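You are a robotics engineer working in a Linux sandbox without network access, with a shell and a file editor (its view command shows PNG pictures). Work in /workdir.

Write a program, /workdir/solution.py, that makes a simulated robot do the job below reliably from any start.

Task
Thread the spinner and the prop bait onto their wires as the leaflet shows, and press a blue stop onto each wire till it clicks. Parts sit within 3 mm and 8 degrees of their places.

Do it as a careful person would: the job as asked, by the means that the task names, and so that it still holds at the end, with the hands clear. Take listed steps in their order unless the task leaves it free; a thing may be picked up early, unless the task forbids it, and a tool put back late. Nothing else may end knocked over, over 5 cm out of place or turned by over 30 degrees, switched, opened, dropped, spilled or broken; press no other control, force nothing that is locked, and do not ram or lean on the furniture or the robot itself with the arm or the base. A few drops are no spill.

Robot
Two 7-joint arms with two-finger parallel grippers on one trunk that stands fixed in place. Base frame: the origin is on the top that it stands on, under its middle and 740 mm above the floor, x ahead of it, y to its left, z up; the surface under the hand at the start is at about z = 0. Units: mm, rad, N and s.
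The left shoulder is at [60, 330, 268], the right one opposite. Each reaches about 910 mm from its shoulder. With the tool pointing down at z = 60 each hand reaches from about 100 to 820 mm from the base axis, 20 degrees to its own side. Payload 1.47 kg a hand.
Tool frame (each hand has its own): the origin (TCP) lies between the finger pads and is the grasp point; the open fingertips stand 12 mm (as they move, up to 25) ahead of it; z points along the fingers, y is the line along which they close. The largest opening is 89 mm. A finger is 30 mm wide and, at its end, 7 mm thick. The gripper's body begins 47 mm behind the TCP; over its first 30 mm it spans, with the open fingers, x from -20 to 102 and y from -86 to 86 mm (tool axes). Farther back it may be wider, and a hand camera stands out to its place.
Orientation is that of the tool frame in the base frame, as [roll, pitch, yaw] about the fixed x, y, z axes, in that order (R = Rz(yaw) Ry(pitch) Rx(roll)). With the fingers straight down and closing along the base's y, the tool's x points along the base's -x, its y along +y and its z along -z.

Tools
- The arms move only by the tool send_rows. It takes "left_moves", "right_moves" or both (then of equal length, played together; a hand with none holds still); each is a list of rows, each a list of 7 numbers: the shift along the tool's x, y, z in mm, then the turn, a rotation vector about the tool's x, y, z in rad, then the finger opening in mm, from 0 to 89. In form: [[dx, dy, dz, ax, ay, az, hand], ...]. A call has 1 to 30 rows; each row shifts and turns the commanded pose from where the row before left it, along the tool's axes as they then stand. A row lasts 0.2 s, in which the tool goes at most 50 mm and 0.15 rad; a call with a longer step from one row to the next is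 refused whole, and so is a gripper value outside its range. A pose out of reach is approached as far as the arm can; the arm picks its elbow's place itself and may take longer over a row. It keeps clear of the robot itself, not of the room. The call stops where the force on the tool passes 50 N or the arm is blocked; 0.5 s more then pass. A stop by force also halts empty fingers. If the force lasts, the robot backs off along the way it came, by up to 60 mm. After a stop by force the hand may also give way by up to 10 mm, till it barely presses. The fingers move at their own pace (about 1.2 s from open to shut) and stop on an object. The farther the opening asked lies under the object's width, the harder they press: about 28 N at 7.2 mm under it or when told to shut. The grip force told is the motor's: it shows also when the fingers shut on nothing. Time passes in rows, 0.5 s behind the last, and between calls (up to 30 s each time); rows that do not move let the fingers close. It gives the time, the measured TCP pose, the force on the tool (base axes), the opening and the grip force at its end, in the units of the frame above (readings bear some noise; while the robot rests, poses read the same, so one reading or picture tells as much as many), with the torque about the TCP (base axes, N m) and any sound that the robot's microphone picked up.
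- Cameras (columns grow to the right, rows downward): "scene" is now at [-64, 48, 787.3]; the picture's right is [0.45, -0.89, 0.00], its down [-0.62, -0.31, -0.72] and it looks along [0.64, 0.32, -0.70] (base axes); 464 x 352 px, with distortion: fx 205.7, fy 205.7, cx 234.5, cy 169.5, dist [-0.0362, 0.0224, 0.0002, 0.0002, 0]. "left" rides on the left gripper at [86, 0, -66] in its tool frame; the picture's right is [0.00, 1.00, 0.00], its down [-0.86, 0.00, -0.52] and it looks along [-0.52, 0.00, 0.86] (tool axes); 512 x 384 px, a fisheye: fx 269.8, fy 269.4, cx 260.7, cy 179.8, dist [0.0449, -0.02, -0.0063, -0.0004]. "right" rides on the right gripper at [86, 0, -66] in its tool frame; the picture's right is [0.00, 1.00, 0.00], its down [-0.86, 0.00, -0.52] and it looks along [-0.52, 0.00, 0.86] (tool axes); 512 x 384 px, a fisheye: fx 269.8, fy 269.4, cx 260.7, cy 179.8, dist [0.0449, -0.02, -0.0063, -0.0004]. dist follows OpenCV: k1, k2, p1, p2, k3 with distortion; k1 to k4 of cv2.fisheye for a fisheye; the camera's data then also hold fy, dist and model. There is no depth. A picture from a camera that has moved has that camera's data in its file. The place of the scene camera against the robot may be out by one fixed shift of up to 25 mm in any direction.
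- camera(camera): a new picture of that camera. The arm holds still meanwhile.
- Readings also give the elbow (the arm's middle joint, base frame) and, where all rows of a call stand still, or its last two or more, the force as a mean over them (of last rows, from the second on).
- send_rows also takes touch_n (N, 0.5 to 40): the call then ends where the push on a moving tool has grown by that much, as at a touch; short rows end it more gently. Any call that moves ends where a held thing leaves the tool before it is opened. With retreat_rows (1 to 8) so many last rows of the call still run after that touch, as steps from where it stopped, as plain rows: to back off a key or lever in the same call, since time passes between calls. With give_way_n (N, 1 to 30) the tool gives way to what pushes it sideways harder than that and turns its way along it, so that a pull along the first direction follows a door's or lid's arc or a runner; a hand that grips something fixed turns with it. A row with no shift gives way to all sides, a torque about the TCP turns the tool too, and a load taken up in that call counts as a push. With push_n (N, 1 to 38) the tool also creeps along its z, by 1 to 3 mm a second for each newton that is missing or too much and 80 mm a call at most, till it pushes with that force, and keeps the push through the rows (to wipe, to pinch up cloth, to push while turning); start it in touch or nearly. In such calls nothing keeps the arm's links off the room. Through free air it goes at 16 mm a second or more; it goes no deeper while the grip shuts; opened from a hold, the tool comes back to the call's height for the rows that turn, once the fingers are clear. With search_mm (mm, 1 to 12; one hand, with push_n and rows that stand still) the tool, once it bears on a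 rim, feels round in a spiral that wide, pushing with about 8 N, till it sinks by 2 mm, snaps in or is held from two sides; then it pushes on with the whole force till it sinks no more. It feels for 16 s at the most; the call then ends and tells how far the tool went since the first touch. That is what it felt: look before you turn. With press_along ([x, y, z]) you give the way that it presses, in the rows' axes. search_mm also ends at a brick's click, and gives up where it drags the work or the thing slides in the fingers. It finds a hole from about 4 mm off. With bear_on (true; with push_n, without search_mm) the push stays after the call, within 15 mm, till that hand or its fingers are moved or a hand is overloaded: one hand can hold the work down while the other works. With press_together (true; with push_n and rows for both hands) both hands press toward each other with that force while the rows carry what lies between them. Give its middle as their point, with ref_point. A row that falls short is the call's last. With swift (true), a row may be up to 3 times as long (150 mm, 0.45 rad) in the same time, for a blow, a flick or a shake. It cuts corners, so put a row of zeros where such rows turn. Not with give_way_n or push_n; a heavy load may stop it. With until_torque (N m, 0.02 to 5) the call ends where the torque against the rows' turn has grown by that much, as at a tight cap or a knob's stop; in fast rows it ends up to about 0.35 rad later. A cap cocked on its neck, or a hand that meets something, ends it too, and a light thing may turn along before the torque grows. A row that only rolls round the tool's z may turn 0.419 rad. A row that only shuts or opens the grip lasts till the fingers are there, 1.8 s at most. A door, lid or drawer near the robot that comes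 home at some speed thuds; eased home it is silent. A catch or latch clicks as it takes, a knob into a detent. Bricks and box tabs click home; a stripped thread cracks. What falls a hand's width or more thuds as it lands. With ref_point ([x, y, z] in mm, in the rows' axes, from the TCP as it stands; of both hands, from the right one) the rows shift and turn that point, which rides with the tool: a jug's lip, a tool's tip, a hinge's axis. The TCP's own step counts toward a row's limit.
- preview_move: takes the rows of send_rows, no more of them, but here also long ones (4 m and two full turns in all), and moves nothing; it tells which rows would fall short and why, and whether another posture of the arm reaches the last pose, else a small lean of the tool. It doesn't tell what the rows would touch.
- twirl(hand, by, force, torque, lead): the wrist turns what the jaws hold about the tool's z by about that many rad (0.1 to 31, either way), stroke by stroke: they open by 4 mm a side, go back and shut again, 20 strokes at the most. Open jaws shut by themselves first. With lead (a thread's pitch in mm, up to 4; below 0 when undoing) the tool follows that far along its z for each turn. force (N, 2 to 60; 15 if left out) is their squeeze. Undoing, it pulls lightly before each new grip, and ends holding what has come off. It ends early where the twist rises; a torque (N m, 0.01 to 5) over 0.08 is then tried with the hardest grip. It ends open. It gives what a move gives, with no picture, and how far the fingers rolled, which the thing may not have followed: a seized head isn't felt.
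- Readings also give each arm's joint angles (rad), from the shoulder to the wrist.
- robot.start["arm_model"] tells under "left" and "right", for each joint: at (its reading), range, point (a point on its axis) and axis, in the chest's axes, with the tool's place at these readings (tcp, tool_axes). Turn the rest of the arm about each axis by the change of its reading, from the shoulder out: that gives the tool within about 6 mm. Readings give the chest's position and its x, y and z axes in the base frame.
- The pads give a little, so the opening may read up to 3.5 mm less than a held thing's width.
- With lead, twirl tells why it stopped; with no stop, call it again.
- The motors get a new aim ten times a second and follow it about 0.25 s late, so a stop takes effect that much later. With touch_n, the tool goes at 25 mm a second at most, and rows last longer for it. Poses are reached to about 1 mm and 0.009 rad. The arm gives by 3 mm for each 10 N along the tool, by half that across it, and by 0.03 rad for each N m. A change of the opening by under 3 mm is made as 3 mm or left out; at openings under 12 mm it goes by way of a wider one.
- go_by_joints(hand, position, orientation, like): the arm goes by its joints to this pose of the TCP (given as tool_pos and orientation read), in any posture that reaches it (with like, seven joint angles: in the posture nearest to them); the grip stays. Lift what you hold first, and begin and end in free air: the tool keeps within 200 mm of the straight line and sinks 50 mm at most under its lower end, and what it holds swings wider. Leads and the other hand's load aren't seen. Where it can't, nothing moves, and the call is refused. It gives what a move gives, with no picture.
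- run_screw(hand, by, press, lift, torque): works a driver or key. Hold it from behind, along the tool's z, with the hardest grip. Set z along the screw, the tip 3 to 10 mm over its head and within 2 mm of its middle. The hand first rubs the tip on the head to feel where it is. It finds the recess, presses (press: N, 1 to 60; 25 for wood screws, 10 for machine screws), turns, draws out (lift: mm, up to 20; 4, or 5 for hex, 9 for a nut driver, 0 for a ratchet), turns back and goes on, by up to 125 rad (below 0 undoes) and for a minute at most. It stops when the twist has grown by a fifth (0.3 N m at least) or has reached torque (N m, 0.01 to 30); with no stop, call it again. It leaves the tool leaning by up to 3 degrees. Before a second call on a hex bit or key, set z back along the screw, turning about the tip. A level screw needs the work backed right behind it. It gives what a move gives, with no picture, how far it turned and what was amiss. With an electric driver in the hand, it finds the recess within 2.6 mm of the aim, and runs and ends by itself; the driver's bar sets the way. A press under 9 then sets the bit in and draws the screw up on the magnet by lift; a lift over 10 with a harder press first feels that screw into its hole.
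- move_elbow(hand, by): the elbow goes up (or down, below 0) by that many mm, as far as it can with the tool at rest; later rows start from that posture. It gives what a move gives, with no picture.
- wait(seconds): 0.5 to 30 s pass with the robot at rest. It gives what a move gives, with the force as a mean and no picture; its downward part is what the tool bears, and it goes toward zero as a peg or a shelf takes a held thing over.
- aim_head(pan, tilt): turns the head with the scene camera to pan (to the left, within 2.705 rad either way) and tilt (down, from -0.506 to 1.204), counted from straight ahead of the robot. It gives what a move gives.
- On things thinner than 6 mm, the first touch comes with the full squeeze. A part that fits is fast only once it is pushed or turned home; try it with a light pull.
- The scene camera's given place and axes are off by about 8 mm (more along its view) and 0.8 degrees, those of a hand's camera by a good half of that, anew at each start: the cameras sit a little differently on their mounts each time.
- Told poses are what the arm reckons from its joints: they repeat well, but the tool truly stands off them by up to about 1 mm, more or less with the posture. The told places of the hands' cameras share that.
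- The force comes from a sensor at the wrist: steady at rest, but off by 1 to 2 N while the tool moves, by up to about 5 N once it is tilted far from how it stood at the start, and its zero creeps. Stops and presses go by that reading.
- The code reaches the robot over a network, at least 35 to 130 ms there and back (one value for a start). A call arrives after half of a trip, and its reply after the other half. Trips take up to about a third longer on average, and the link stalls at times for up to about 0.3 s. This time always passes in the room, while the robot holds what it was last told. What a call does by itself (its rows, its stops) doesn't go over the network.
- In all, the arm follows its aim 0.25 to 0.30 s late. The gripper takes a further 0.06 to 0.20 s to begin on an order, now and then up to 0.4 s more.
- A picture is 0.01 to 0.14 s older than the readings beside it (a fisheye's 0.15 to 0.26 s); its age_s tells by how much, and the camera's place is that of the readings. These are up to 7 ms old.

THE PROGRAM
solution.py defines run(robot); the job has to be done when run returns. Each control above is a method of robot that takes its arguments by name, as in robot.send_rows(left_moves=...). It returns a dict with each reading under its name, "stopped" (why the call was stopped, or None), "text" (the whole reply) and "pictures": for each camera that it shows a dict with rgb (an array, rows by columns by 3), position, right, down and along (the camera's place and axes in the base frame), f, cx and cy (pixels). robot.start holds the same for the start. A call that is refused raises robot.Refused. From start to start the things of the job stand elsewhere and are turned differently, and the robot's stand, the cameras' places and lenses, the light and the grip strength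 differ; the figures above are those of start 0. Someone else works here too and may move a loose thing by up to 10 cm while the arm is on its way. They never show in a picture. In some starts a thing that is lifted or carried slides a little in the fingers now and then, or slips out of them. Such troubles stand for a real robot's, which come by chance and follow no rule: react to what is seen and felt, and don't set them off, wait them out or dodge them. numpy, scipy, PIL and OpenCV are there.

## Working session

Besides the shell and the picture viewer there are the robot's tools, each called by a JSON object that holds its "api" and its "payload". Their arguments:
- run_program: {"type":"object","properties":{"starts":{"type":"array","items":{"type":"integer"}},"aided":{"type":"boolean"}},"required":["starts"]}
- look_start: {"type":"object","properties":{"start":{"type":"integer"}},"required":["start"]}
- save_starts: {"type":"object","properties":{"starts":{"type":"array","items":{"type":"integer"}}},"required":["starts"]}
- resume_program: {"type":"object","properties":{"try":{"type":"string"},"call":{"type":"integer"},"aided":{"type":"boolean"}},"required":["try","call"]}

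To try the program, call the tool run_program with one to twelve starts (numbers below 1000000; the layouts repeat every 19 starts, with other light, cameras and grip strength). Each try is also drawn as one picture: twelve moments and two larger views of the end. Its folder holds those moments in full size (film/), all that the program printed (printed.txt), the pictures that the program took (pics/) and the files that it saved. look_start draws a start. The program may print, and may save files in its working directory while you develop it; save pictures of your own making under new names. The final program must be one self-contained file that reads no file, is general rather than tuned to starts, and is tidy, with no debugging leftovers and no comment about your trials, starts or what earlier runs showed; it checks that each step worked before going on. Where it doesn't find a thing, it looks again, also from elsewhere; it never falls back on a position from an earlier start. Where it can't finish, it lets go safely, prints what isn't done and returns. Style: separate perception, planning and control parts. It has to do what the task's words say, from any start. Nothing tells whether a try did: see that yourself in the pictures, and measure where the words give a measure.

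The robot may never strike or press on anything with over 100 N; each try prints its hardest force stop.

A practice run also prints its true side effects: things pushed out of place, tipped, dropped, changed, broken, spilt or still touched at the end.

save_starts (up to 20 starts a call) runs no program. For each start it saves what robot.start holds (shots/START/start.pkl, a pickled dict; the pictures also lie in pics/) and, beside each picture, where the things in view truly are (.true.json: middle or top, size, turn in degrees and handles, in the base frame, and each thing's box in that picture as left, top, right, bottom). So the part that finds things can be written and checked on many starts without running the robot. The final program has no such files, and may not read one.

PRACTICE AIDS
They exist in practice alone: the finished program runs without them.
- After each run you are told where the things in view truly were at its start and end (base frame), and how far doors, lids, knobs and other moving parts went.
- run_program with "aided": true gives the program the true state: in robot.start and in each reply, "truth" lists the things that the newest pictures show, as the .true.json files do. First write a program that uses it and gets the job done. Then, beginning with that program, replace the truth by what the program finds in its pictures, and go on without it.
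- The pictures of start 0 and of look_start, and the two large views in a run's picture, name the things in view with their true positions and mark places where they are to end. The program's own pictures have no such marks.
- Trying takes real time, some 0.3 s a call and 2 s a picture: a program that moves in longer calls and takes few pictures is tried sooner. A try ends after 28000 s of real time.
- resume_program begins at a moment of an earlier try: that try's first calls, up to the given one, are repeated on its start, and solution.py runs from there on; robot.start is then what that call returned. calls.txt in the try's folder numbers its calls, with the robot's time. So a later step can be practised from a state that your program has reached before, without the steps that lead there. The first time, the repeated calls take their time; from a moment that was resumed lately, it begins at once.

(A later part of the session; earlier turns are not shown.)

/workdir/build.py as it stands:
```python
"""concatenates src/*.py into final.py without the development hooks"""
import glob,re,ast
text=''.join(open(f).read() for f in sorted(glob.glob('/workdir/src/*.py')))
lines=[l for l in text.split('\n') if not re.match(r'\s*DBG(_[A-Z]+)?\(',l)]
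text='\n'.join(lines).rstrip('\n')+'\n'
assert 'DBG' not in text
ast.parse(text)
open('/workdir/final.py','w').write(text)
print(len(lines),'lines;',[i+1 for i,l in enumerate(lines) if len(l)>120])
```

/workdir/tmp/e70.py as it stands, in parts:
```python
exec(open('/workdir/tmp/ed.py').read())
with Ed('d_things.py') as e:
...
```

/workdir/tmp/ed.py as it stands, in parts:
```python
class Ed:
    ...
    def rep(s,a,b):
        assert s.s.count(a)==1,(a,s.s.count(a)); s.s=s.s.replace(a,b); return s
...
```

```bash
cd /workdir && cat src/q_job.py
```

```text
# Camera places for the survey, as distance and bearing from the left shoulder, with the hand's azimuth and lean.
SURVEY = ((470, 27, 27, 0), (560, 22, 20, 31), (715, 22, 25, 31), (785, 11, 15, 31), (660, 3, 5, 31), (530, 0, 0, 31),
          (540, -18, -15, 31), (450, -22, -25, 5), (440, 3, 0, 0))
SURVEY_HEIGHT = 340.0
SURVEY_SWAYS = (0.0, 0.2, -0.15)
# Where to feel for the wire, ahead and to the left of where it is seen; the camera looks again before each group.
THREADING_OFFSETS = (((0, 0),), ((0, 0), (2.5, 0), (-2.5, 0)), ((0, 2.5), (0, -2.5), (5, 0), (-5, 0)),
                     ((3, 3), (-3, 3), (-3, -3), (3, -3)))
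YAW_TOLERANCES = np.radians((3.0, 3.5, 4.0, 4.5, 5.0, 5.5, 6.0))
HEAVIEST_PART = 2.5         # in N, with the force reading's error
CARRYING_STRIDE = 70.0      # short hops keep the hand slow, so that a part that slips is not flung


class Job:
    def __init__(self, robot):
        self.robot = robot
        self.arm = Arm(robot, "left")
        self.scene = None
        self.first_seen = []
        self.steps_left = list(STEPS)
        self.survey_posture = None
        self.setbacks = Setbacks()
        self.carried = None

    def planner(self, but=None):
        return Planner(self.arm.kinematics, self.scene, self.arm.joints, self.setbacks, but)

    # ---- getting about ----

    def park_other_arm(self):
        other = Arm(self.robot, "right")
        x, y, _ = other.kinematics.shoulder + [270, 130, 0]
        high = raised(other.pose, 350.0)
        other.move(high, Pose(np.array([x, y, high.p[2]]), high.R))

    def rise(self):
        if self.arm.aim.p[2] < TRAVEL_HEIGHT - 2:
            self.arm.move(raised(self.arm.aim), step=30)

    def travel(self, pose, posture):
        """Goes up, and over to travelling height above the pose. True if it got there."""
        arm, goal = self.arm, raised(pose)
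        self.rise()
        if np.abs(posture - arm.joints).max() < 0.15 and arm.move(goal, step=20):
            return True
        for _ in range(3):
            route = self.planner().route(posture, CARRYING_STRIDE if self.carried else math.inf)
            if route is None:
                DBG('no route', posture, arm.joints)
                break
            refused = next((q for q in route[:-1] if not arm.swing(arm.kinematics.pose(q), q)), None)
            if refused is None:
                if arm.swing(goal, posture):
                    return True
                break
            self.setbacks.postures.append(refused)
        self.setbacks.postures.append(posture)
        return False

    def view_from(self, *way):
        self.arm.move(*way, step=30, rest=2)
        return self.arm.look()

    def views_of(self, place, directions, distance):
        """Views of a place along each of the (azimuth from the arm's, slant) directions that the arm can manage."""
        views = []
        self.arm.move(raised(self.arm.aim), opening=0)
        for azimuth, slant in directions:
            planner = self.planner()
            stroke = planner.viewing(place, planner.radial(place) + azimuth, slant, distance)
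            if stroke and self.travel(stroke.poses[0], stroke.posture):
                views.append(self.view_from(stroke.poses[0]))
        return views

    def wide_views_of(self, place):
        return self.views_of(place * [1, 1, 0], [(1.0, 0.25), (-1.0, 0.25), (0.0, 0.35)], SURVEY_HEIGHT + 20)

    def study(self, part):
        """Close views of a part from above and from all round."""
        directions = [(0.0, 0.2)] + [(azimuth, 0.85) for azimuth in (1.5, 0.5, -0.5, -1.5, math.pi)]
        return self.views_of(part.middle, directions, 190.0)

    # ---- looking round ----

    def survey_views(self, sway=0.0):
        """Views straight down over all of the bench that the arm reaches; a sway moves them all."""
        arm, poses = self.arm, []
        for distance, bearing, azimuth, lean in SURVEY:
            R = tool_axes(math.radians(azimuth) + 2 * sway, math.radians(lean))
            camera = arm.kinematics.shoulder * [1, 1, 0] + distance * heading(math.radians(bearing) + 0.4 * sway)
            poses.append(Pose(camera + SURVEY_HEIGHT * UP - R @ CAMERA_MOUNT.p, R))
        self.rise()
        if self.scene:
            self.travel(arm.kinematics.pose(self.survey_posture), self.survey_posture)
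            planner = self.planner()
            poses = [pose if planner.space.hand_room(pose, 0) > 15 else raised(pose, 320.0) for pose in poses]
        arm.move(raised(poses[0]), opening=0)
        self.survey_posture = arm.joints
        return [self.view_from(pose) for pose in poses]

    def first_survey(self):
        """Finds out how the camera sits, and what is where."""
        arm, views, finger_views = self.arm, [], []
        for sway in SURVEY_SWAYS:
            views += self.survey_views(sway)
            if not finger_views:
                arm.eye.balance(views)
                finger_views = self.finger_views(views)
                seat_camera(arm.eye, finger_views)
                views = [view.afresh() for view in views]
            self.scene = find_scene(views, finger_views)
            if self.scene:
                self.scene.loose = find_parts([kind for kind, _ in self.steps_left], views, self.scene)
                self.first_seen = list(self.scene.loose)
                self.scene.mark_out()
                DBG_SCENE(self)
                return
        raise Unfinished("the wire holder was not found")

    def finger_views(self, survey):
        """Views of the fingers at three openings, from where the survey showed them against the lightest ground."""
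        def lightness(view):
            return np.percentile(view.grey[190:300, 130:390][view.clear[190:300, 130:390] > 0], 15)

        self.arm.move(max(survey, key=lightness).tool)
        views = []
        for opening in (25, 55, 89):
            self.arm.grip(opening)
            self.arm.move(rest=1)
            views.append(self.arm.look())
        return views

    def missing(self, kind):
        """How many more loose parts of a kind the job needs than are known."""
        return sum(other is kind for other, _ in self.steps_left) - sum(part.kind is kind for part in self.scene.loose)

    def look_for(self, kind, views):
        """Adds the missing parts of this kind to the scene, as far as the views show them. True if they show any."""
        found = find_parts([kind] * self.missing(kind), views, self.scene, self.scene.loose) if views else []
        self.scene.loose += found
        DBG('look for', kind.name, [(part.middle, part.axis) for part in found])
        return bool(found)

    def search(self, kind, near=None):
        """Looks for a missing part round where it was, all over the bench, and then at what is faintly like it."""
        scene, views = self.scene, [] if near is None else self.wide_views_of(near)
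        if self.look_for(kind, views):
            return True
        missing = self.missing(kind)
        for sway in SURVEY_SWAYS:
            survey = self.survey_views(sway)
            self.follow_holder(survey)
            scene.loose = find_parts([other for other, _ in self.steps_left], survey, scene)
            DBG_SCENE(self)
            if self.missing(kind) < missing:
                return True
            views += survey
        for suspect in find_parts([kind] * 4, views, scene, scene.loose, FAINT_BELIEF):
            DBG('suspect', suspect.middle, suspect.match)
            part = find_again(suspect, self.study(suspect), scene)
            if part:
                scene.loose.append(part)
                return True
            scene.decoys.append(suspect)
        return False

    def follow_holder(self, views):
        """Brings the holder's place up to date. True if the views show it."""
        holder = find_holder_again(self.scene, views)
        DBG('holder', holder and (holder.pose.p - self.scene.holder.pose.p).round(1), holder and round(math.degrees(wrap(holder.yaw - self.scene.holder.yaw)), 1))
        if holder:
            self.scene.holder = holder
        return holder is not None

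    def holder_stayed(self, views):
        """Finds the holder again, from elsewhere if these views fail. True if they show it about where it was."""
        before = self.scene.holder
        if self.follow_holder(views):
            distance, angle = before.pose.gap(self.scene.holder.pose)
            return distance < 5 and angle < 0.06
        if not self.follow_holder(self.wide_views_of(before.pose.p)) and not self.follow_holder(self.survey_views()):
            raise Unfinished("the wire holder was not found again")
        return False

    def approach_holder(self, stroke, opening=None):
        """Goes by the stroke's lookouts. Gives the holder's small shift since it was planned, or None to plan anew."""
        arm, first, before = self.arm, stroke.lookouts[0], self.scene.holder
        low = self.carried and self.planner().low_approach(self.carried, stroke)
        distance, angle = arm.aim.gap(first)
        close = (distance < 160 and angle < 0.1 and arm.aim.p[2] > first.p[2] - 5
                 and self.planner().can_go(stroke.lookouts + stroke.poses))
        DBG('low way', low and [pose.p for pose in low]) if self.carried else 0
        if low:
            views = [self.view_from(*low[:2]), self.view_from(low[2])]
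        elif close or self.travel(first, stroke.posture):
            if opening is not None:
                arm.grip(opening)
            views = [self.view_from(pose) for pose in stroke.lookouts]
        else:
            return None
        if self.carried:
            self.check_grip(views)
        if not self.holder_stayed(views):
            return None
        if low and not (self.planner().can_go(low[3:] + stroke.poses) and arm.move(low[3], step=30)):
            DBG('cannot go on', arm.joints)
            self.rise()
            return None
        return self.scene.holder.pose @ before.pose.inverse()

    # ---- picking ----

    def choose(self, kind):
        """Of the loose parts of a kind, the easiest to take; but first a stray one that the lures would come to hide."""
        def effort(part):
            distance = norm((part.middle - self.arm.kinematics.shoulder)[:2])
            stray = 0 if self.undisturbed(part) else -400 if self.scene.holder.covers(part.middle, 30) else 300
            return abs(distance - 560) + stray + 150 * self.setbacks.near(part)

        return min((part for part in self.scene.loose if part.kind is kind), key=effort, default=None)

    def undisturbed(self, part):
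        """Whether the part stands where it stood at first. Any other is studied from all sides before it is taken."""
        return part.upright and part.match > 0.75 * part.kind.usual_match and not self.setbacks.near(part) and any(
            other.kind is part.kind and norm(other.middle - part.middle) < 8 for other in self.first_seen)

    def renew(self, part, views):
        """Puts what the views show of a part in its place in the scene. If it has gone, looks for it and gives None."""
        seen = find_again(part, views, self.scene)
        self.scene.loose = [other for other in self.scene.loose if other is not part] + ([seen] if seen else [])
        if seen is None:
            self.scene.decoys.append(part)
            self.first_seen = [other for other in self.first_seen if norm(other.middle - part.middle) > 8]
            if not self.look_for(part.kind, views[-2:]):
                self.search(part.kind, part.middle)
        return seen

    def pass_over(self, part):
        """What the hand finds no way to take may be no part at all, so the search goes on for a while."""
        self.scene.loose.remove(part)
        self.scene.decoys.append(part)
        self.setbacks.dead_ends += 1
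        if self.setbacks.dead_ends > 3:
            raise Unfinished("the hand finds no way to take the part")

    def reach_for(self, part, wire):
        """Brings the hand over the part. Gives the part as last seen and its grasp, or None to begin afresh."""
        arm, views, studied = self.arm, [], False
        for _ in range(6):
            planner, grasp = self.planner(part), None
            if studied or self.undisturbed(part):
                grasp = planner.grasp(part, wire) or (planner.shifting(part) if studied else None)
            if grasp and views and planner.hovers_over(grasp):
                if planner.can_go_on(grasp):
                    return part, grasp
                DBG('cannot go on to grasp', arm.joints)
                self.setbacks.grasps.append(grasp.tool)
                continue
            DBG_GRASP(self, part, grasp)
            if grasp and self.travel(grasp.aside, grasp.posture):
                arm.grip(grasp.opening)
                views += [self.view_from(grasp.aside), self.view_from(grasp.hover)]
                DBG('posture drift', (arm.joints - planner.kinematics.solve(grasp.hover.p, grasp.hover.R, grasp.posture)[0][0]).round(2).tolist(), planner.space.arm_room(arm.joints[None]))
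                if arm.pose.gap(grasp.hover)[0] > 4:
                    self.setbacks.grasps.append(grasp.tool)
            elif grasp:
                continue
            elif not studied:
                views, studied = views + self.study(part), True
            else:
                return self.pass_over(part)
            part = self.renew(part, views) if views else part
            if part is None:
                break
        return None

    def lift(self, hover, unloaded):
        """Lifts what the hand holds. If that is too heavy for a part, as when its board comes along, puts it back."""
        arm, start = self.arm, self.arm.aim
        for pose in (start.toward(hover, 6 / start.gap(hover)[0]), hover):
            arm.move(pose, step=8, rest=2)
            DBG('load', (arm.force - unloaded).round(1))
            if unloaded[2] - arm.force[2] > HEAVIEST_PART:
                arm.move(start, step=4)
                return False
        return True

    def take(self, part, grasp):
        """Closes on the part and lifts it. True if the hand has got it."""
        arm, near = self.arm, grasp.hover.toward(grasp.tool, 0.3)
        arm.move(grasp.hover, step=10, opening=grasp.opening)
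        placed, unloaded = arm.place(near), arm.force
        if placed and not arm.shift(grasp.tool.p - near.p, step=4.0, touch_n=4):
            DBG('touched', arm.pose.p - grasp.tool.p, arm.force)
            arm.shift(1.5 * UP)
        try:
            held = arm.pose.p[2] < grasp.tool.p[2] + 3.5 and arm.hold(*grasp.likely_openings)
            DBG('closed', arm.opening, arm.pose.p - grasp.tool.p)
            miss = (arm.pose.local(grasp.tool.apply(grasp.pad)) - grasp.pad) * [1, 0, 1]
            if held and self.lift(grasp.hover, unloaded):
                self.scene.loose.remove(part)
                self.carried = grasp.slid(miss)
                self.check_grip([arm.look()])
                return True
            DBG('MISSED', arm.opening)
            if held:
                arm.grip(arm.opening + 4)       # a part that springs free is still caged by the fingers
            self.setbacks.grasps.append(grasp.tool)
        except Slipped:
            pass
        arm.grip(grasp.opening)
        arm.move(grasp.hover, step=10)
        return False

    def check_grip(self, views):
        """Updates the carried part's place in the fingers, and checks the way round of a stop that was taken lying."""
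        grasp = self.carried
        self.carried = grasp = grasp.slid(find_slide(grasp.kind, grasp.held, grasp.pad, views))
        if grasp.kind is STOP and grasp.threads and not Part(STOP, grasp.tool @ grasp.held).upright:
            evidence = np.mean([bore_evidence(Part(STOP, view.tool @ grasp.held), [view]) for view in views])
            DBG('bore in hand', round(evidence, 2))
            if evidence < -0.28:
                self.carried = replace(grasp, held=Part(STOP, grasp.held).flipped, threads=False)

    def let_go(self):
        self.arm.grip(self.carried.opening)
        self.carried = None

    def set_down(self):
        """Sets the carried part down in the open and adds it to the scene. False if the arm finds no way to."""
        arm, grasp = self.arm, self.carried
        planner = self.planner()
        stroke = planner.setting_down(grasp)
        low = stroke and planner.low_way(grasp, stroke.poses[:1], stroke.poses[1:])
        DBG('low way down', low and [pose.p for pose in low])
        if not (low and arm.move(*low[:2], step=30) or stroke and self.travel(stroke.poses[0], stroke.posture)):
            return False
        arm.move(stroke.poses[0], step=25)
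        arm.move(stroke.poses[1].shifted(-2 * UP), step=2.0, touch_n=3)
        part = Part(grasp.kind, arm.pose @ grasp.held)
        DBG('set down', part.middle, part.axis)
        self.let_go()
        arm.move(stroke.poses[0].shifted(20 * UP), step=10)
        self.scene.loose.append(part)
        return True

    # ---- threading ----

    def line_up(self, wire):
        """Brings the carried part near its wire, and sees just where both are. Gives the plan, or None."""
        for _ in range(4):
            plan = self.carried.threads and self.planner().threading(self.carried, wire)[0]
            if not plan:
                break
            DBG('thread plan', round(math.degrees(azimuth_of(facing(plan.stroke.lookouts[0])))), round(math.degrees(wrap(plan.yaw - self.scene.holder.yaw))), plan.lowest, plan.stroke.posture.round(1))
            shift = self.approach_holder(plan.stroke)
            if shift and self.carried.threads:
                return replace(plan, yaw=plan.yaw + azimuth_of(shift.R[:, 0]))
        return None

    @property
    def foot_height(self):
        return (self.arm.pose @ self.carried.held).p[2]

    def lower(self, to, step):
        """Lets the part's foot down to a height, giving way sideways. True if it got there."""
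        for _ in range(4):
            before = self.foot_height
            if self.arm.shift((to - before) * UP, step=step, touch_n=6, give_way_n=1) or self.foot_height < to + 2.5:
                return True
            DBG('  stopped at', round(self.foot_height, 1), self.arm.force)
            if before - self.foot_height < 0.8:
                break
            step = 1.0
        return False

    def wriggle(self):
        """Small circles while bearing down lightly, to get past the step at the bottom of the bore's mouth."""
        start = self.arm.aim
        circles = [start.shifted(1.5 * heading(i * math.pi / 3) - 0.2 * i * UP) for i in range(13)]
        self.arm.move(*circles, start.shifted(-2.6 * UP), touch_n=7)
        DBG('  wriggled to', round(self.foot_height, 1), self.arm.force)

    def feels_wire(self):
        """Whether a small step along the jaws' line meets the wire, as it does only within the bore."""
        arm = self.arm
        arm.move(rest=2)
        start, along = arm.aim, arm.aim.R[:, 1]
        for side in (1, -1):
            before = arm.force
            arm.move(start.shifted(2.4 * side * along), step=1.2, rest=2)
            push = (before - arm.force) @ along * side
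            arm.move(start, rest=2)
            DBG('  feel', round(push, 1))
            if push > 1.3:
                return True
        return False

    def enter(self, plan, wire, offset):
        """One try at getting the wire into the bore. Leaves the part on the wire (True) or over it."""
        arm, grasp, holder = self.arm, self.carried, self.scene.holder
        over = self.planner().over_wires(grasp, wire, plan.yaw).shifted(offset)
        arm.move(over, step=20)
        if arm.place(holding(grasp.held, holder.on_wire(wire, wire.tip + 9), plan.yaw).shifted(offset)):
            depth = wire.tip - STOP_DEPTH - 1 if grasp.kind is STOP else max(plan.lowest + 1, wire.tip - 14)
            passed = self.lower(depth, 1.0)
            if not passed and self.foot_height < wire.tip - 1.2:
                self.wriggle()
                passed = self.lower(depth, 1.0)
            DBG('enter', passed, ((arm.pose @ grasp.held).p - holder.on_wire(wire, wire.tip)).round(1), arm.force)
            inside = passed or self.foot_height < wire.tip - 4.5
            if inside and (grasp.kind is STOP or not passed):
                arm.shift(1.5 * UP)
            if inside and self.feels_wire():
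                return True
        arm.shift((over.p[2] - arm.aim.p[2]) * UP, step=8)
        return False

    def thread(self, wire):
        """Threads the carried part and lets go of it. Gives the plan that it went by, or None if it still holds it."""
        arm, kind = self.arm, self.carried.kind
        arm.clicked = False
        for offsets in THREADING_OFFSETS:
            plan = self.line_up(wire)
            if plan is None:
                return None
            ahead = facing(arm.aim)
            if any(self.enter(plan, wire, x * ahead + y * np.cross(UP, ahead)) for x, y in offsets):
                break
        else:
            return None
        seat = self.scene.seat(kind, wire)
        if kind is not STOP and self.lower(plan.lowest + 3, 4.0) and plan.lowest < seat + 1:
            arm.shift((seat - 3 - self.foot_height) * UP, step=1.0, touch_n=3, give_way_n=1)
        DBG('seated', round(self.foot_height - seat, 1), arm.force)
        clear = plan.stroke.poses[0].p[2] - arm.aim.p[2]
        self.let_go()
        arm.shift(clear * UP, step=15)
        return plan

    # ---- on the wire ----

    def views_of_stack(self, wire, height):
        return self.views_of(self.scene.holder.on_wire(wire, height), [(1.0, 0.55), (-1.0, 0.55)], 200.0)

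    def faced(self, head, wire):
        """The threaded head with its turn measured from in front of an eye, where that shows best."""
        toward_eye = wrap(head.yaw + math.pi / 2 - self.planner().radial(head.middle), math.pi)
        for azimuth in (toward_eye, toward_eye + math.pi):
            views = self.views_of(head.middle, [(azimuth, 1.0)], 175.0)
            if views:
                DBG('faced', round(math.degrees(wrap(head.yaw - self.scene.holder.yaw, math.pi)), 1))
                return self.scene.seated(HEAD, wire, find_yaw(head, views))
        return head

    def sits(self, kind, wire, lookouts):
        """Whether the part is seen on its seat, from these poses or from elsewhere. If so, it joins the stack."""
        views = [self.view_from(pose) for pose in lookouts]
        for _ in range(2):
            views = views or self.views_of_stack(wire, self.scene.seat(kind, wire))
            self.follow_holder(views)
            part = find_on_wire(kind, wire, self.scene, views)
            if part:
                self.scene.stack(wire, self.faced(part, wire) if kind is HEAD else part)
                return True
            views = []
        return False

    def twist(self, opening, over, *arc):
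        """Comes down at a threaded part, takes it along the arc as far as it follows freely, and goes back."""
        arm, above = self.arm, arc[0].shifted(min(16.0, over.p[2] - arc[0].p[2]) * UP)
        DBG('turning', round(math.degrees(azimuth_of(facing(over)))), round(math.degrees(azimuth_of(facing(arc[-1])))), round(math.degrees(lean_of(over))))
        if (arm.place(over, step=20) and arm.shift(above.p - over.p, step=5.0, touch_n=4)
                and arm.place(above) and arm.shift(arc[0].p - above.p, step=3.0, touch_n=3)):
            arm.grip(0)
            DBG('  holds', arm.opening, arm.force)
            bias = arm.aim.p - arc[0].p
            arm.move(*[pose.shifted(bias + 0.8 * UP) for pose in arc], step=2.0, touch_n=4)
            DBG('  turned', arm.pose.gap(arc[-1]), arm.force)
            arm.grip(opening)
        arm.move(raised(arm.aim, over.p[2]), step=12)
        reached = min(range(len(arc)), key=lambda i: arm.aim.gap(arc[i])[1])
        arm.move(*[raised(pose, over.p[2]) for pose in arc[reached::-1]])

    def turn_top(self, wire, by):
        """Turns the wire's top part by about that much, and looks at it again."""
        stack = self.scene.stacks[wire]
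        top, part = stack[-1], self.scene.threaded([wire])[-1]
        planner = self.planner(top)
        opening, stroke = 0.0, planner.nudging(part, by)
        if not stroke:
            opening, stroke = top.kind.grip_width + TURNING_SLACK, planner.turning(part, by)
        DBG('nudge' if opening == 0 else 'twist', bool(stroke), round(math.degrees(by)))
        shift = stroke and self.approach_holder(stroke, opening)
        if shift:
            self.twist(opening, *[shift @ pose for pose in stroke.poses])
            stack.pop()
            if not self.sits(top.kind, wire, stroke.lookouts):
                stack.append(top)

    def straighten(self, wire):
        """Turns the top part until it points as the leaflet shows. What a push falls short is added to the next."""
        stack, shortfall, sense = self.scene.stacks[wire], {-1: 0.0, 0: 0.0, 1: 0.0}, 0
        for tolerance in YAW_TOLERANCES:
            needed = -wrap(stack[-1].yaw, stack[-1].kind.yaw_period)
            DBG('askew', round(math.degrees(-needed), 1))
            if abs(needed) < tolerance:
                return
            if abs(needed) < 0.25:
                shortfall[sense] = float(np.clip(shortfall[sense] + 0.8 * sense * needed, -0.15, 0.2))
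            sense = 1 if needed > 0 else -1
            self.turn_top(wire, sense * max(0.03, abs(needed) + shortfall[sense]))

    def press_stop(self, wire):
        """Presses the stop with the shut fingertips, harder step by step. True if it clicks."""
        arm, stroke = self.arm, self.planner().pressing(wire)
        shift = stroke and self.approach_holder(stroke, 0)
        if not shift:
            return False
        over = shift @ stroke.poses[0]
        top = self.scene.holder.on_wire(wire, wire.tip - STOP_DEPTH + STOP.height + tip_reach(0))
        arm.move(over, step=20)
        arm.place(Pose(top + 9 * UP, over.R))
        arm.clicked, free = False, arm.force[2]
        arm.shift(-14 * UP, step=1.0, touch_n=5)
        DBG('press touch', arm.pose.p - top, arm.force)
        for _ in range(12):
            if arm.clicked or arm.force[2] - free > 33 or arm.pose.p[2] < top[2] - 4:
                break
            arm.shift(-1.5 * UP, rest=2)
            DBG('press', arm.pose.p - top, arm.force)
        arm.move(over, step=6)
        return arm.clicked

    # ---- the steps ----

    def bring(self, kind, wire):
        """One try at getting a part of this kind onto the wire. True if it sits there."""
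        part = self.choose(kind)
        if part is None:
            if not self.search(kind):
                raise Unfinished("the part was not found")
            return False
        reached = self.reach_for(part, wire)
        if not reached or not self.take(*reached):
            return False
        try:
            plan = self.thread(wire)
            if not plan:
                self.setbacks.grasps.append(self.carried.tool)
                if not self.set_down():
                    raise Unfinished("the part could neither be threaded nor set down")
                return False
        except Slipped:
            place = self.arm.pose.p
            self.let_go()
            self.rise()
            if norm((place - self.scene.holder.on_wire(wire, 0))[:2]) < 35 and self.sits(kind, wire, ()):
                return True
            self.search(kind, place)
            return False
        if not self.sits(kind, wire, plan.stroke.lookouts):
            if self.search(kind, self.scene.holder.on_wire(wire, 0)):
                return False
            # The wire was felt in its bore, and it lies nowhere else.
            self.scene.stack(wire, self.scene.seated(kind, wire, plan.yaw))
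        return True

    def do_step(self, kind, wire):
        self.setbacks.postures.clear()
        if not any(self.bring(kind, wire) for _ in range(12)):
            raise Unfinished("the part could not be brought onto its wire")
        if kind.yaw_period:
            self.straighten(wire)
        if kind is STOP and not (self.arm.clicked or any(self.press_stop(wire) for _ in range(4))):
            raise Unfinished("the stop did not click")

    def wind_up(self):
        """Leaves the hand empty and clear of everything."""
        try:
            if self.carried and not self.set_down():
                self.let_go()
        except Slipped:
            self.let_go()
        self.rise()

    def run(self):
        try:
            self.park_other_arm()
            self.first_survey()
            while self.steps_left:
                DBG('=====', self.steps_left[0][0].name, self.steps_left[0][1].name, self.arm.reading["time"])
                self.do_step(*self.steps_left[0])
                self.steps_left.pop(0)
            print("Both lures are threaded, and both stops clicked.")
        except (Unfinished, Slipped, self.robot.Refused) as reason:
            left = ", ".join(f"{kind.name} on the {wire.name}" for kind, wire in self.steps_left)
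            print(f"Not done: {left}. Stopped because {reason}.")
        self.wind_up()


def run(robot):
    Job(robot).run()
```

```bash
cd /workdir && python - <<'E'
exec(open('/workdir/tmp/ed.py').read())
with Ed('q_job.py') as e:
    e.rep('"""Of the loose parts of a kind, the easiest to take; but first a stray one that the lures would come to hide."""','"""The loose part of a kind that is easiest to take; but first a stray one that the lures would hide."""')
E
python build.py; python tmp/lint.py; cat dev.py hooks.py tmp/RESUME; cat tmp/NUDGE
```

```text
2963 lines; []
"""development helpers: loads the sources into one namespace"""
import glob,pickle,json,os,sys,time
for _f in sorted(glob.glob(os.environ.get('SRC','/workdir/src')+'/*.py'))+['/workdir/hooks.py']:
    exec(compile(open(_f).read(),_f,'exec'))
def load(f): return pickle.load(open(f,'rb'))
CAMERA_PLACE=CAMERA_MOUNT.p
"""development hooks: DBG lines in the sources are stripped from the final file"""
np.set_printoptions(precision=1,suppress=True,linewidth=220)
CALLS=[]; LOG=[]; VIEWS=[]; STATE={}
def DBG(*a):
    LOG.append(' '.join(str(x) for x in a))
    if STATE.get('file'): STATE['file'].write(f"[{STATE.get('calls',0)}] "+LOG[-1]+'\n'); STATE['file'].flush()
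    elif STATE.get('echo'): print(LOG[-1])
def DBG_VIEW(v):
    VIEWS.append(dict(pic=v.picture,tool=(v.tool.p,v.tool.R),opening=v.opening,mount=(v.eye.mount.p,v.eye.mount.R),gains=v.eye.gains,truth=STATE.get('truth'),call=STATE.get('calls')))
    DBG('view',len(VIEWS)-1)
def DBG_SCENE(job):
    s=job.scene; m=CAMERA_MOUNT.inverse()@job.arm.eye.mount
    DBG('mount',m.p,rotvec_of(m.R)*1000,'holder',s.holder.pose.p,round(math.degrees(s.holder.yaw),1),'boards',len(s.boards),s.other_board is not None,s.leaflet is not None)
    DBG([(p.kind.name,p.middle.round().tolist(),round(p.axis[2].item(),1)) for p in s.loose])
def DBG_GRASP(job,part,g):
    if g is None: DBG('no grasp',part.middle,part.axis); return
    DBG('grasp',part.middle,'az',round(math.degrees(azimuth_of(facing(g.tool)))),'lean',round(math.degrees(math.asin(g.tool.R[2,0]))),'Lt',round(math.degrees(angle_between(g.held.R[:,2],-UP))),'pad',g.pad,'z',round(g.held.local(g.pad)[2]),'' if g.threads else 'SHIFT','op',g.opening,g.posture)
def DBG_TRUTH(job,kind,held,wire): pass
class Spy:
    def __init__(s,r): s._r=r; s.start=r.start; s.Refused=r.Refused
    def __getattr__(s,n):
        f=getattr(s._r,n)
        def g(**k):
            try: r=f(**k)
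            except s.Refused as e: DBG('REFUSED',n,e); raise
            STATE['calls']=STATE.get('calls',0)+1
            CALLS.append((n,k,{a:b for a,b in r.items() if a not in('pictures','truth','arm_model')}))
            if n=='camera': STATE['truth']=r.get('truth')
            return r
        return g
def dev_run(robot,main):
    STATE['file']=open('dbg.txt','w'); t=time.time(); DBG(os.getcwd())
    if os.path.exists('/workdir/tmp/INJECT'): with_drops(float(open('/workdir/tmp/INJECT').read()))
    try: main(Spy(robot))
    finally:
        DBG('real time',round(time.time()-t)); pickle.dump(VIEWS,open('views.pkl','wb')); pickle.dump(CALLS,open('calls.pkl','wb'))
def DBG_SLIDE(kind,slides,score):
    i=score.argmax(); far=np.abs(slides-slides[i])>1.6; STATE['slide']=(slides,score)
    DBG('in hand',round(slides[i],1),'score',round(score[i]),'next',round(score[far].max()))
def with_drops(chance):
    """practice: lets parts fall on purpose, and goes on after a step that fails"""
    import traceback,random
    take,do_step=Job.take,Job.do_step; rng=random.Random(); plan={}
    def take2(self,part,grasp):
        ok=take(self,part,grasp)
        if ok and plan.pop('due',False): plan['in']=rng.choice([0,1,1,1,2,2,2,3,3,4,5,6,7,8])
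        return ok
    def wrapped(f):
        def g(self,*a,**k):
            if self.held_width and 'in' in plan:
                plan['in']-=1
                if plan['in']<0:
                    del plan['in']; DBG('INJECT',self.pose.p); w=self.held_width
                    self._note(self.robot.send_rows(left_moves=[[0.]*6+[w+10.]])); self._note(self.robot.send_rows(left_moves=[[0.]*7]))
            return f(self,*a,**k)
        return g
    def do2(self,kind,wire):
        plan.clear(); plan['due']=rng.random()<(0.9 if kind.winged else chance)
        try: do_step(self,kind,wire)
        except Exception as e:
            DBG('FAILED STEP',kind.name,repr(e) if isinstance(e,Unfinished) else traceback.format_exc()); plan.clear(); self.wind_up()
    Job.take,Job.do_step,Arm.move,Arm.swing=take2,do2,wrapped(Arm.move),wrapped(Arm.swing)
KINDS=(RED_BEAD, WHITE_BEAD, STOP, BULLET, HEAD, BODY, SKIRT, BLADE, PROPELLER)
def _resume(robot,n,count):
    global find_scene
    job=Job(robot); job.steps_left=list(STEPS[n:]); fs0=find_scene
    def fs(*a):
        sc=fs0(*a)
        for kind,wire in STEPS[:n]: sc.stack(wire,sc.seated(kind,wire,sc.holder.yaw))
        return sc
    find_scene=fs; first=job.first_survey
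    def f():
        first(); job.steps_left=job.steps_left[:count]; job.first_seen=[p for p in job.first_seen if p.middle[2]<45]
    job.first_survey=f; job.run()
def _nudge(robot,n,turns):
    global find_scene
    job=Job(robot); job.steps_left=list(STEPS[n+1:]); fs0=find_scene; kind,wire=STEPS[n]
    def fs(*a):
        sc=fs0(*a)
        for k,w in STEPS[:n]: sc.stack(w,sc.seated(k,w,sc.holder.yaw))
        return sc
    find_scene=fs; job.first_survey(); print('sits',job.sits(kind,wire,()))
    def truth():
        z=job.scene.stacks[wire][-1].middle[2]; T=STATE['truth']; h=[t for t in T if t['name']=='wire holder'][0]
        t=[t for t in T if t['name'].endswith(kind.name) and abs(t['centre'][2]-z)<5 and norm(np.subtract(t['centre'],h['centre'])[:2])<70][0]
        return round(math.degrees(wrap(math.radians(t['yaw']-h['yaw']),kind.yaw_period))),round(math.degrees(wrap(job.scene.stacks[wire][-1].yaw,kind.yaw_period))),h['centre'][:2]
    twist=job.twist
    for by in turns:
        if by:
            top=job.scene.stacks[wire][-1]; st=job.planner(top).nudging(job.scene.threaded([wire])[-1],math.radians(by)); shift=st and job.approach_holder(st,0)
            if not shift: print('no nudge',by); continue
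            job.twist(0,*[shift@p for p in st.poses]); job.scene.stacks[wire].pop(); job.sits(kind,wire,st.lookouts)
        a=truth(); n0=sum('turning' in l for l in LOG); job.straighten(wire); print('by',by,a,'->',truth(),'strokes',sum('turning' in l for l in LOG)-n0)
    job.rise()
```

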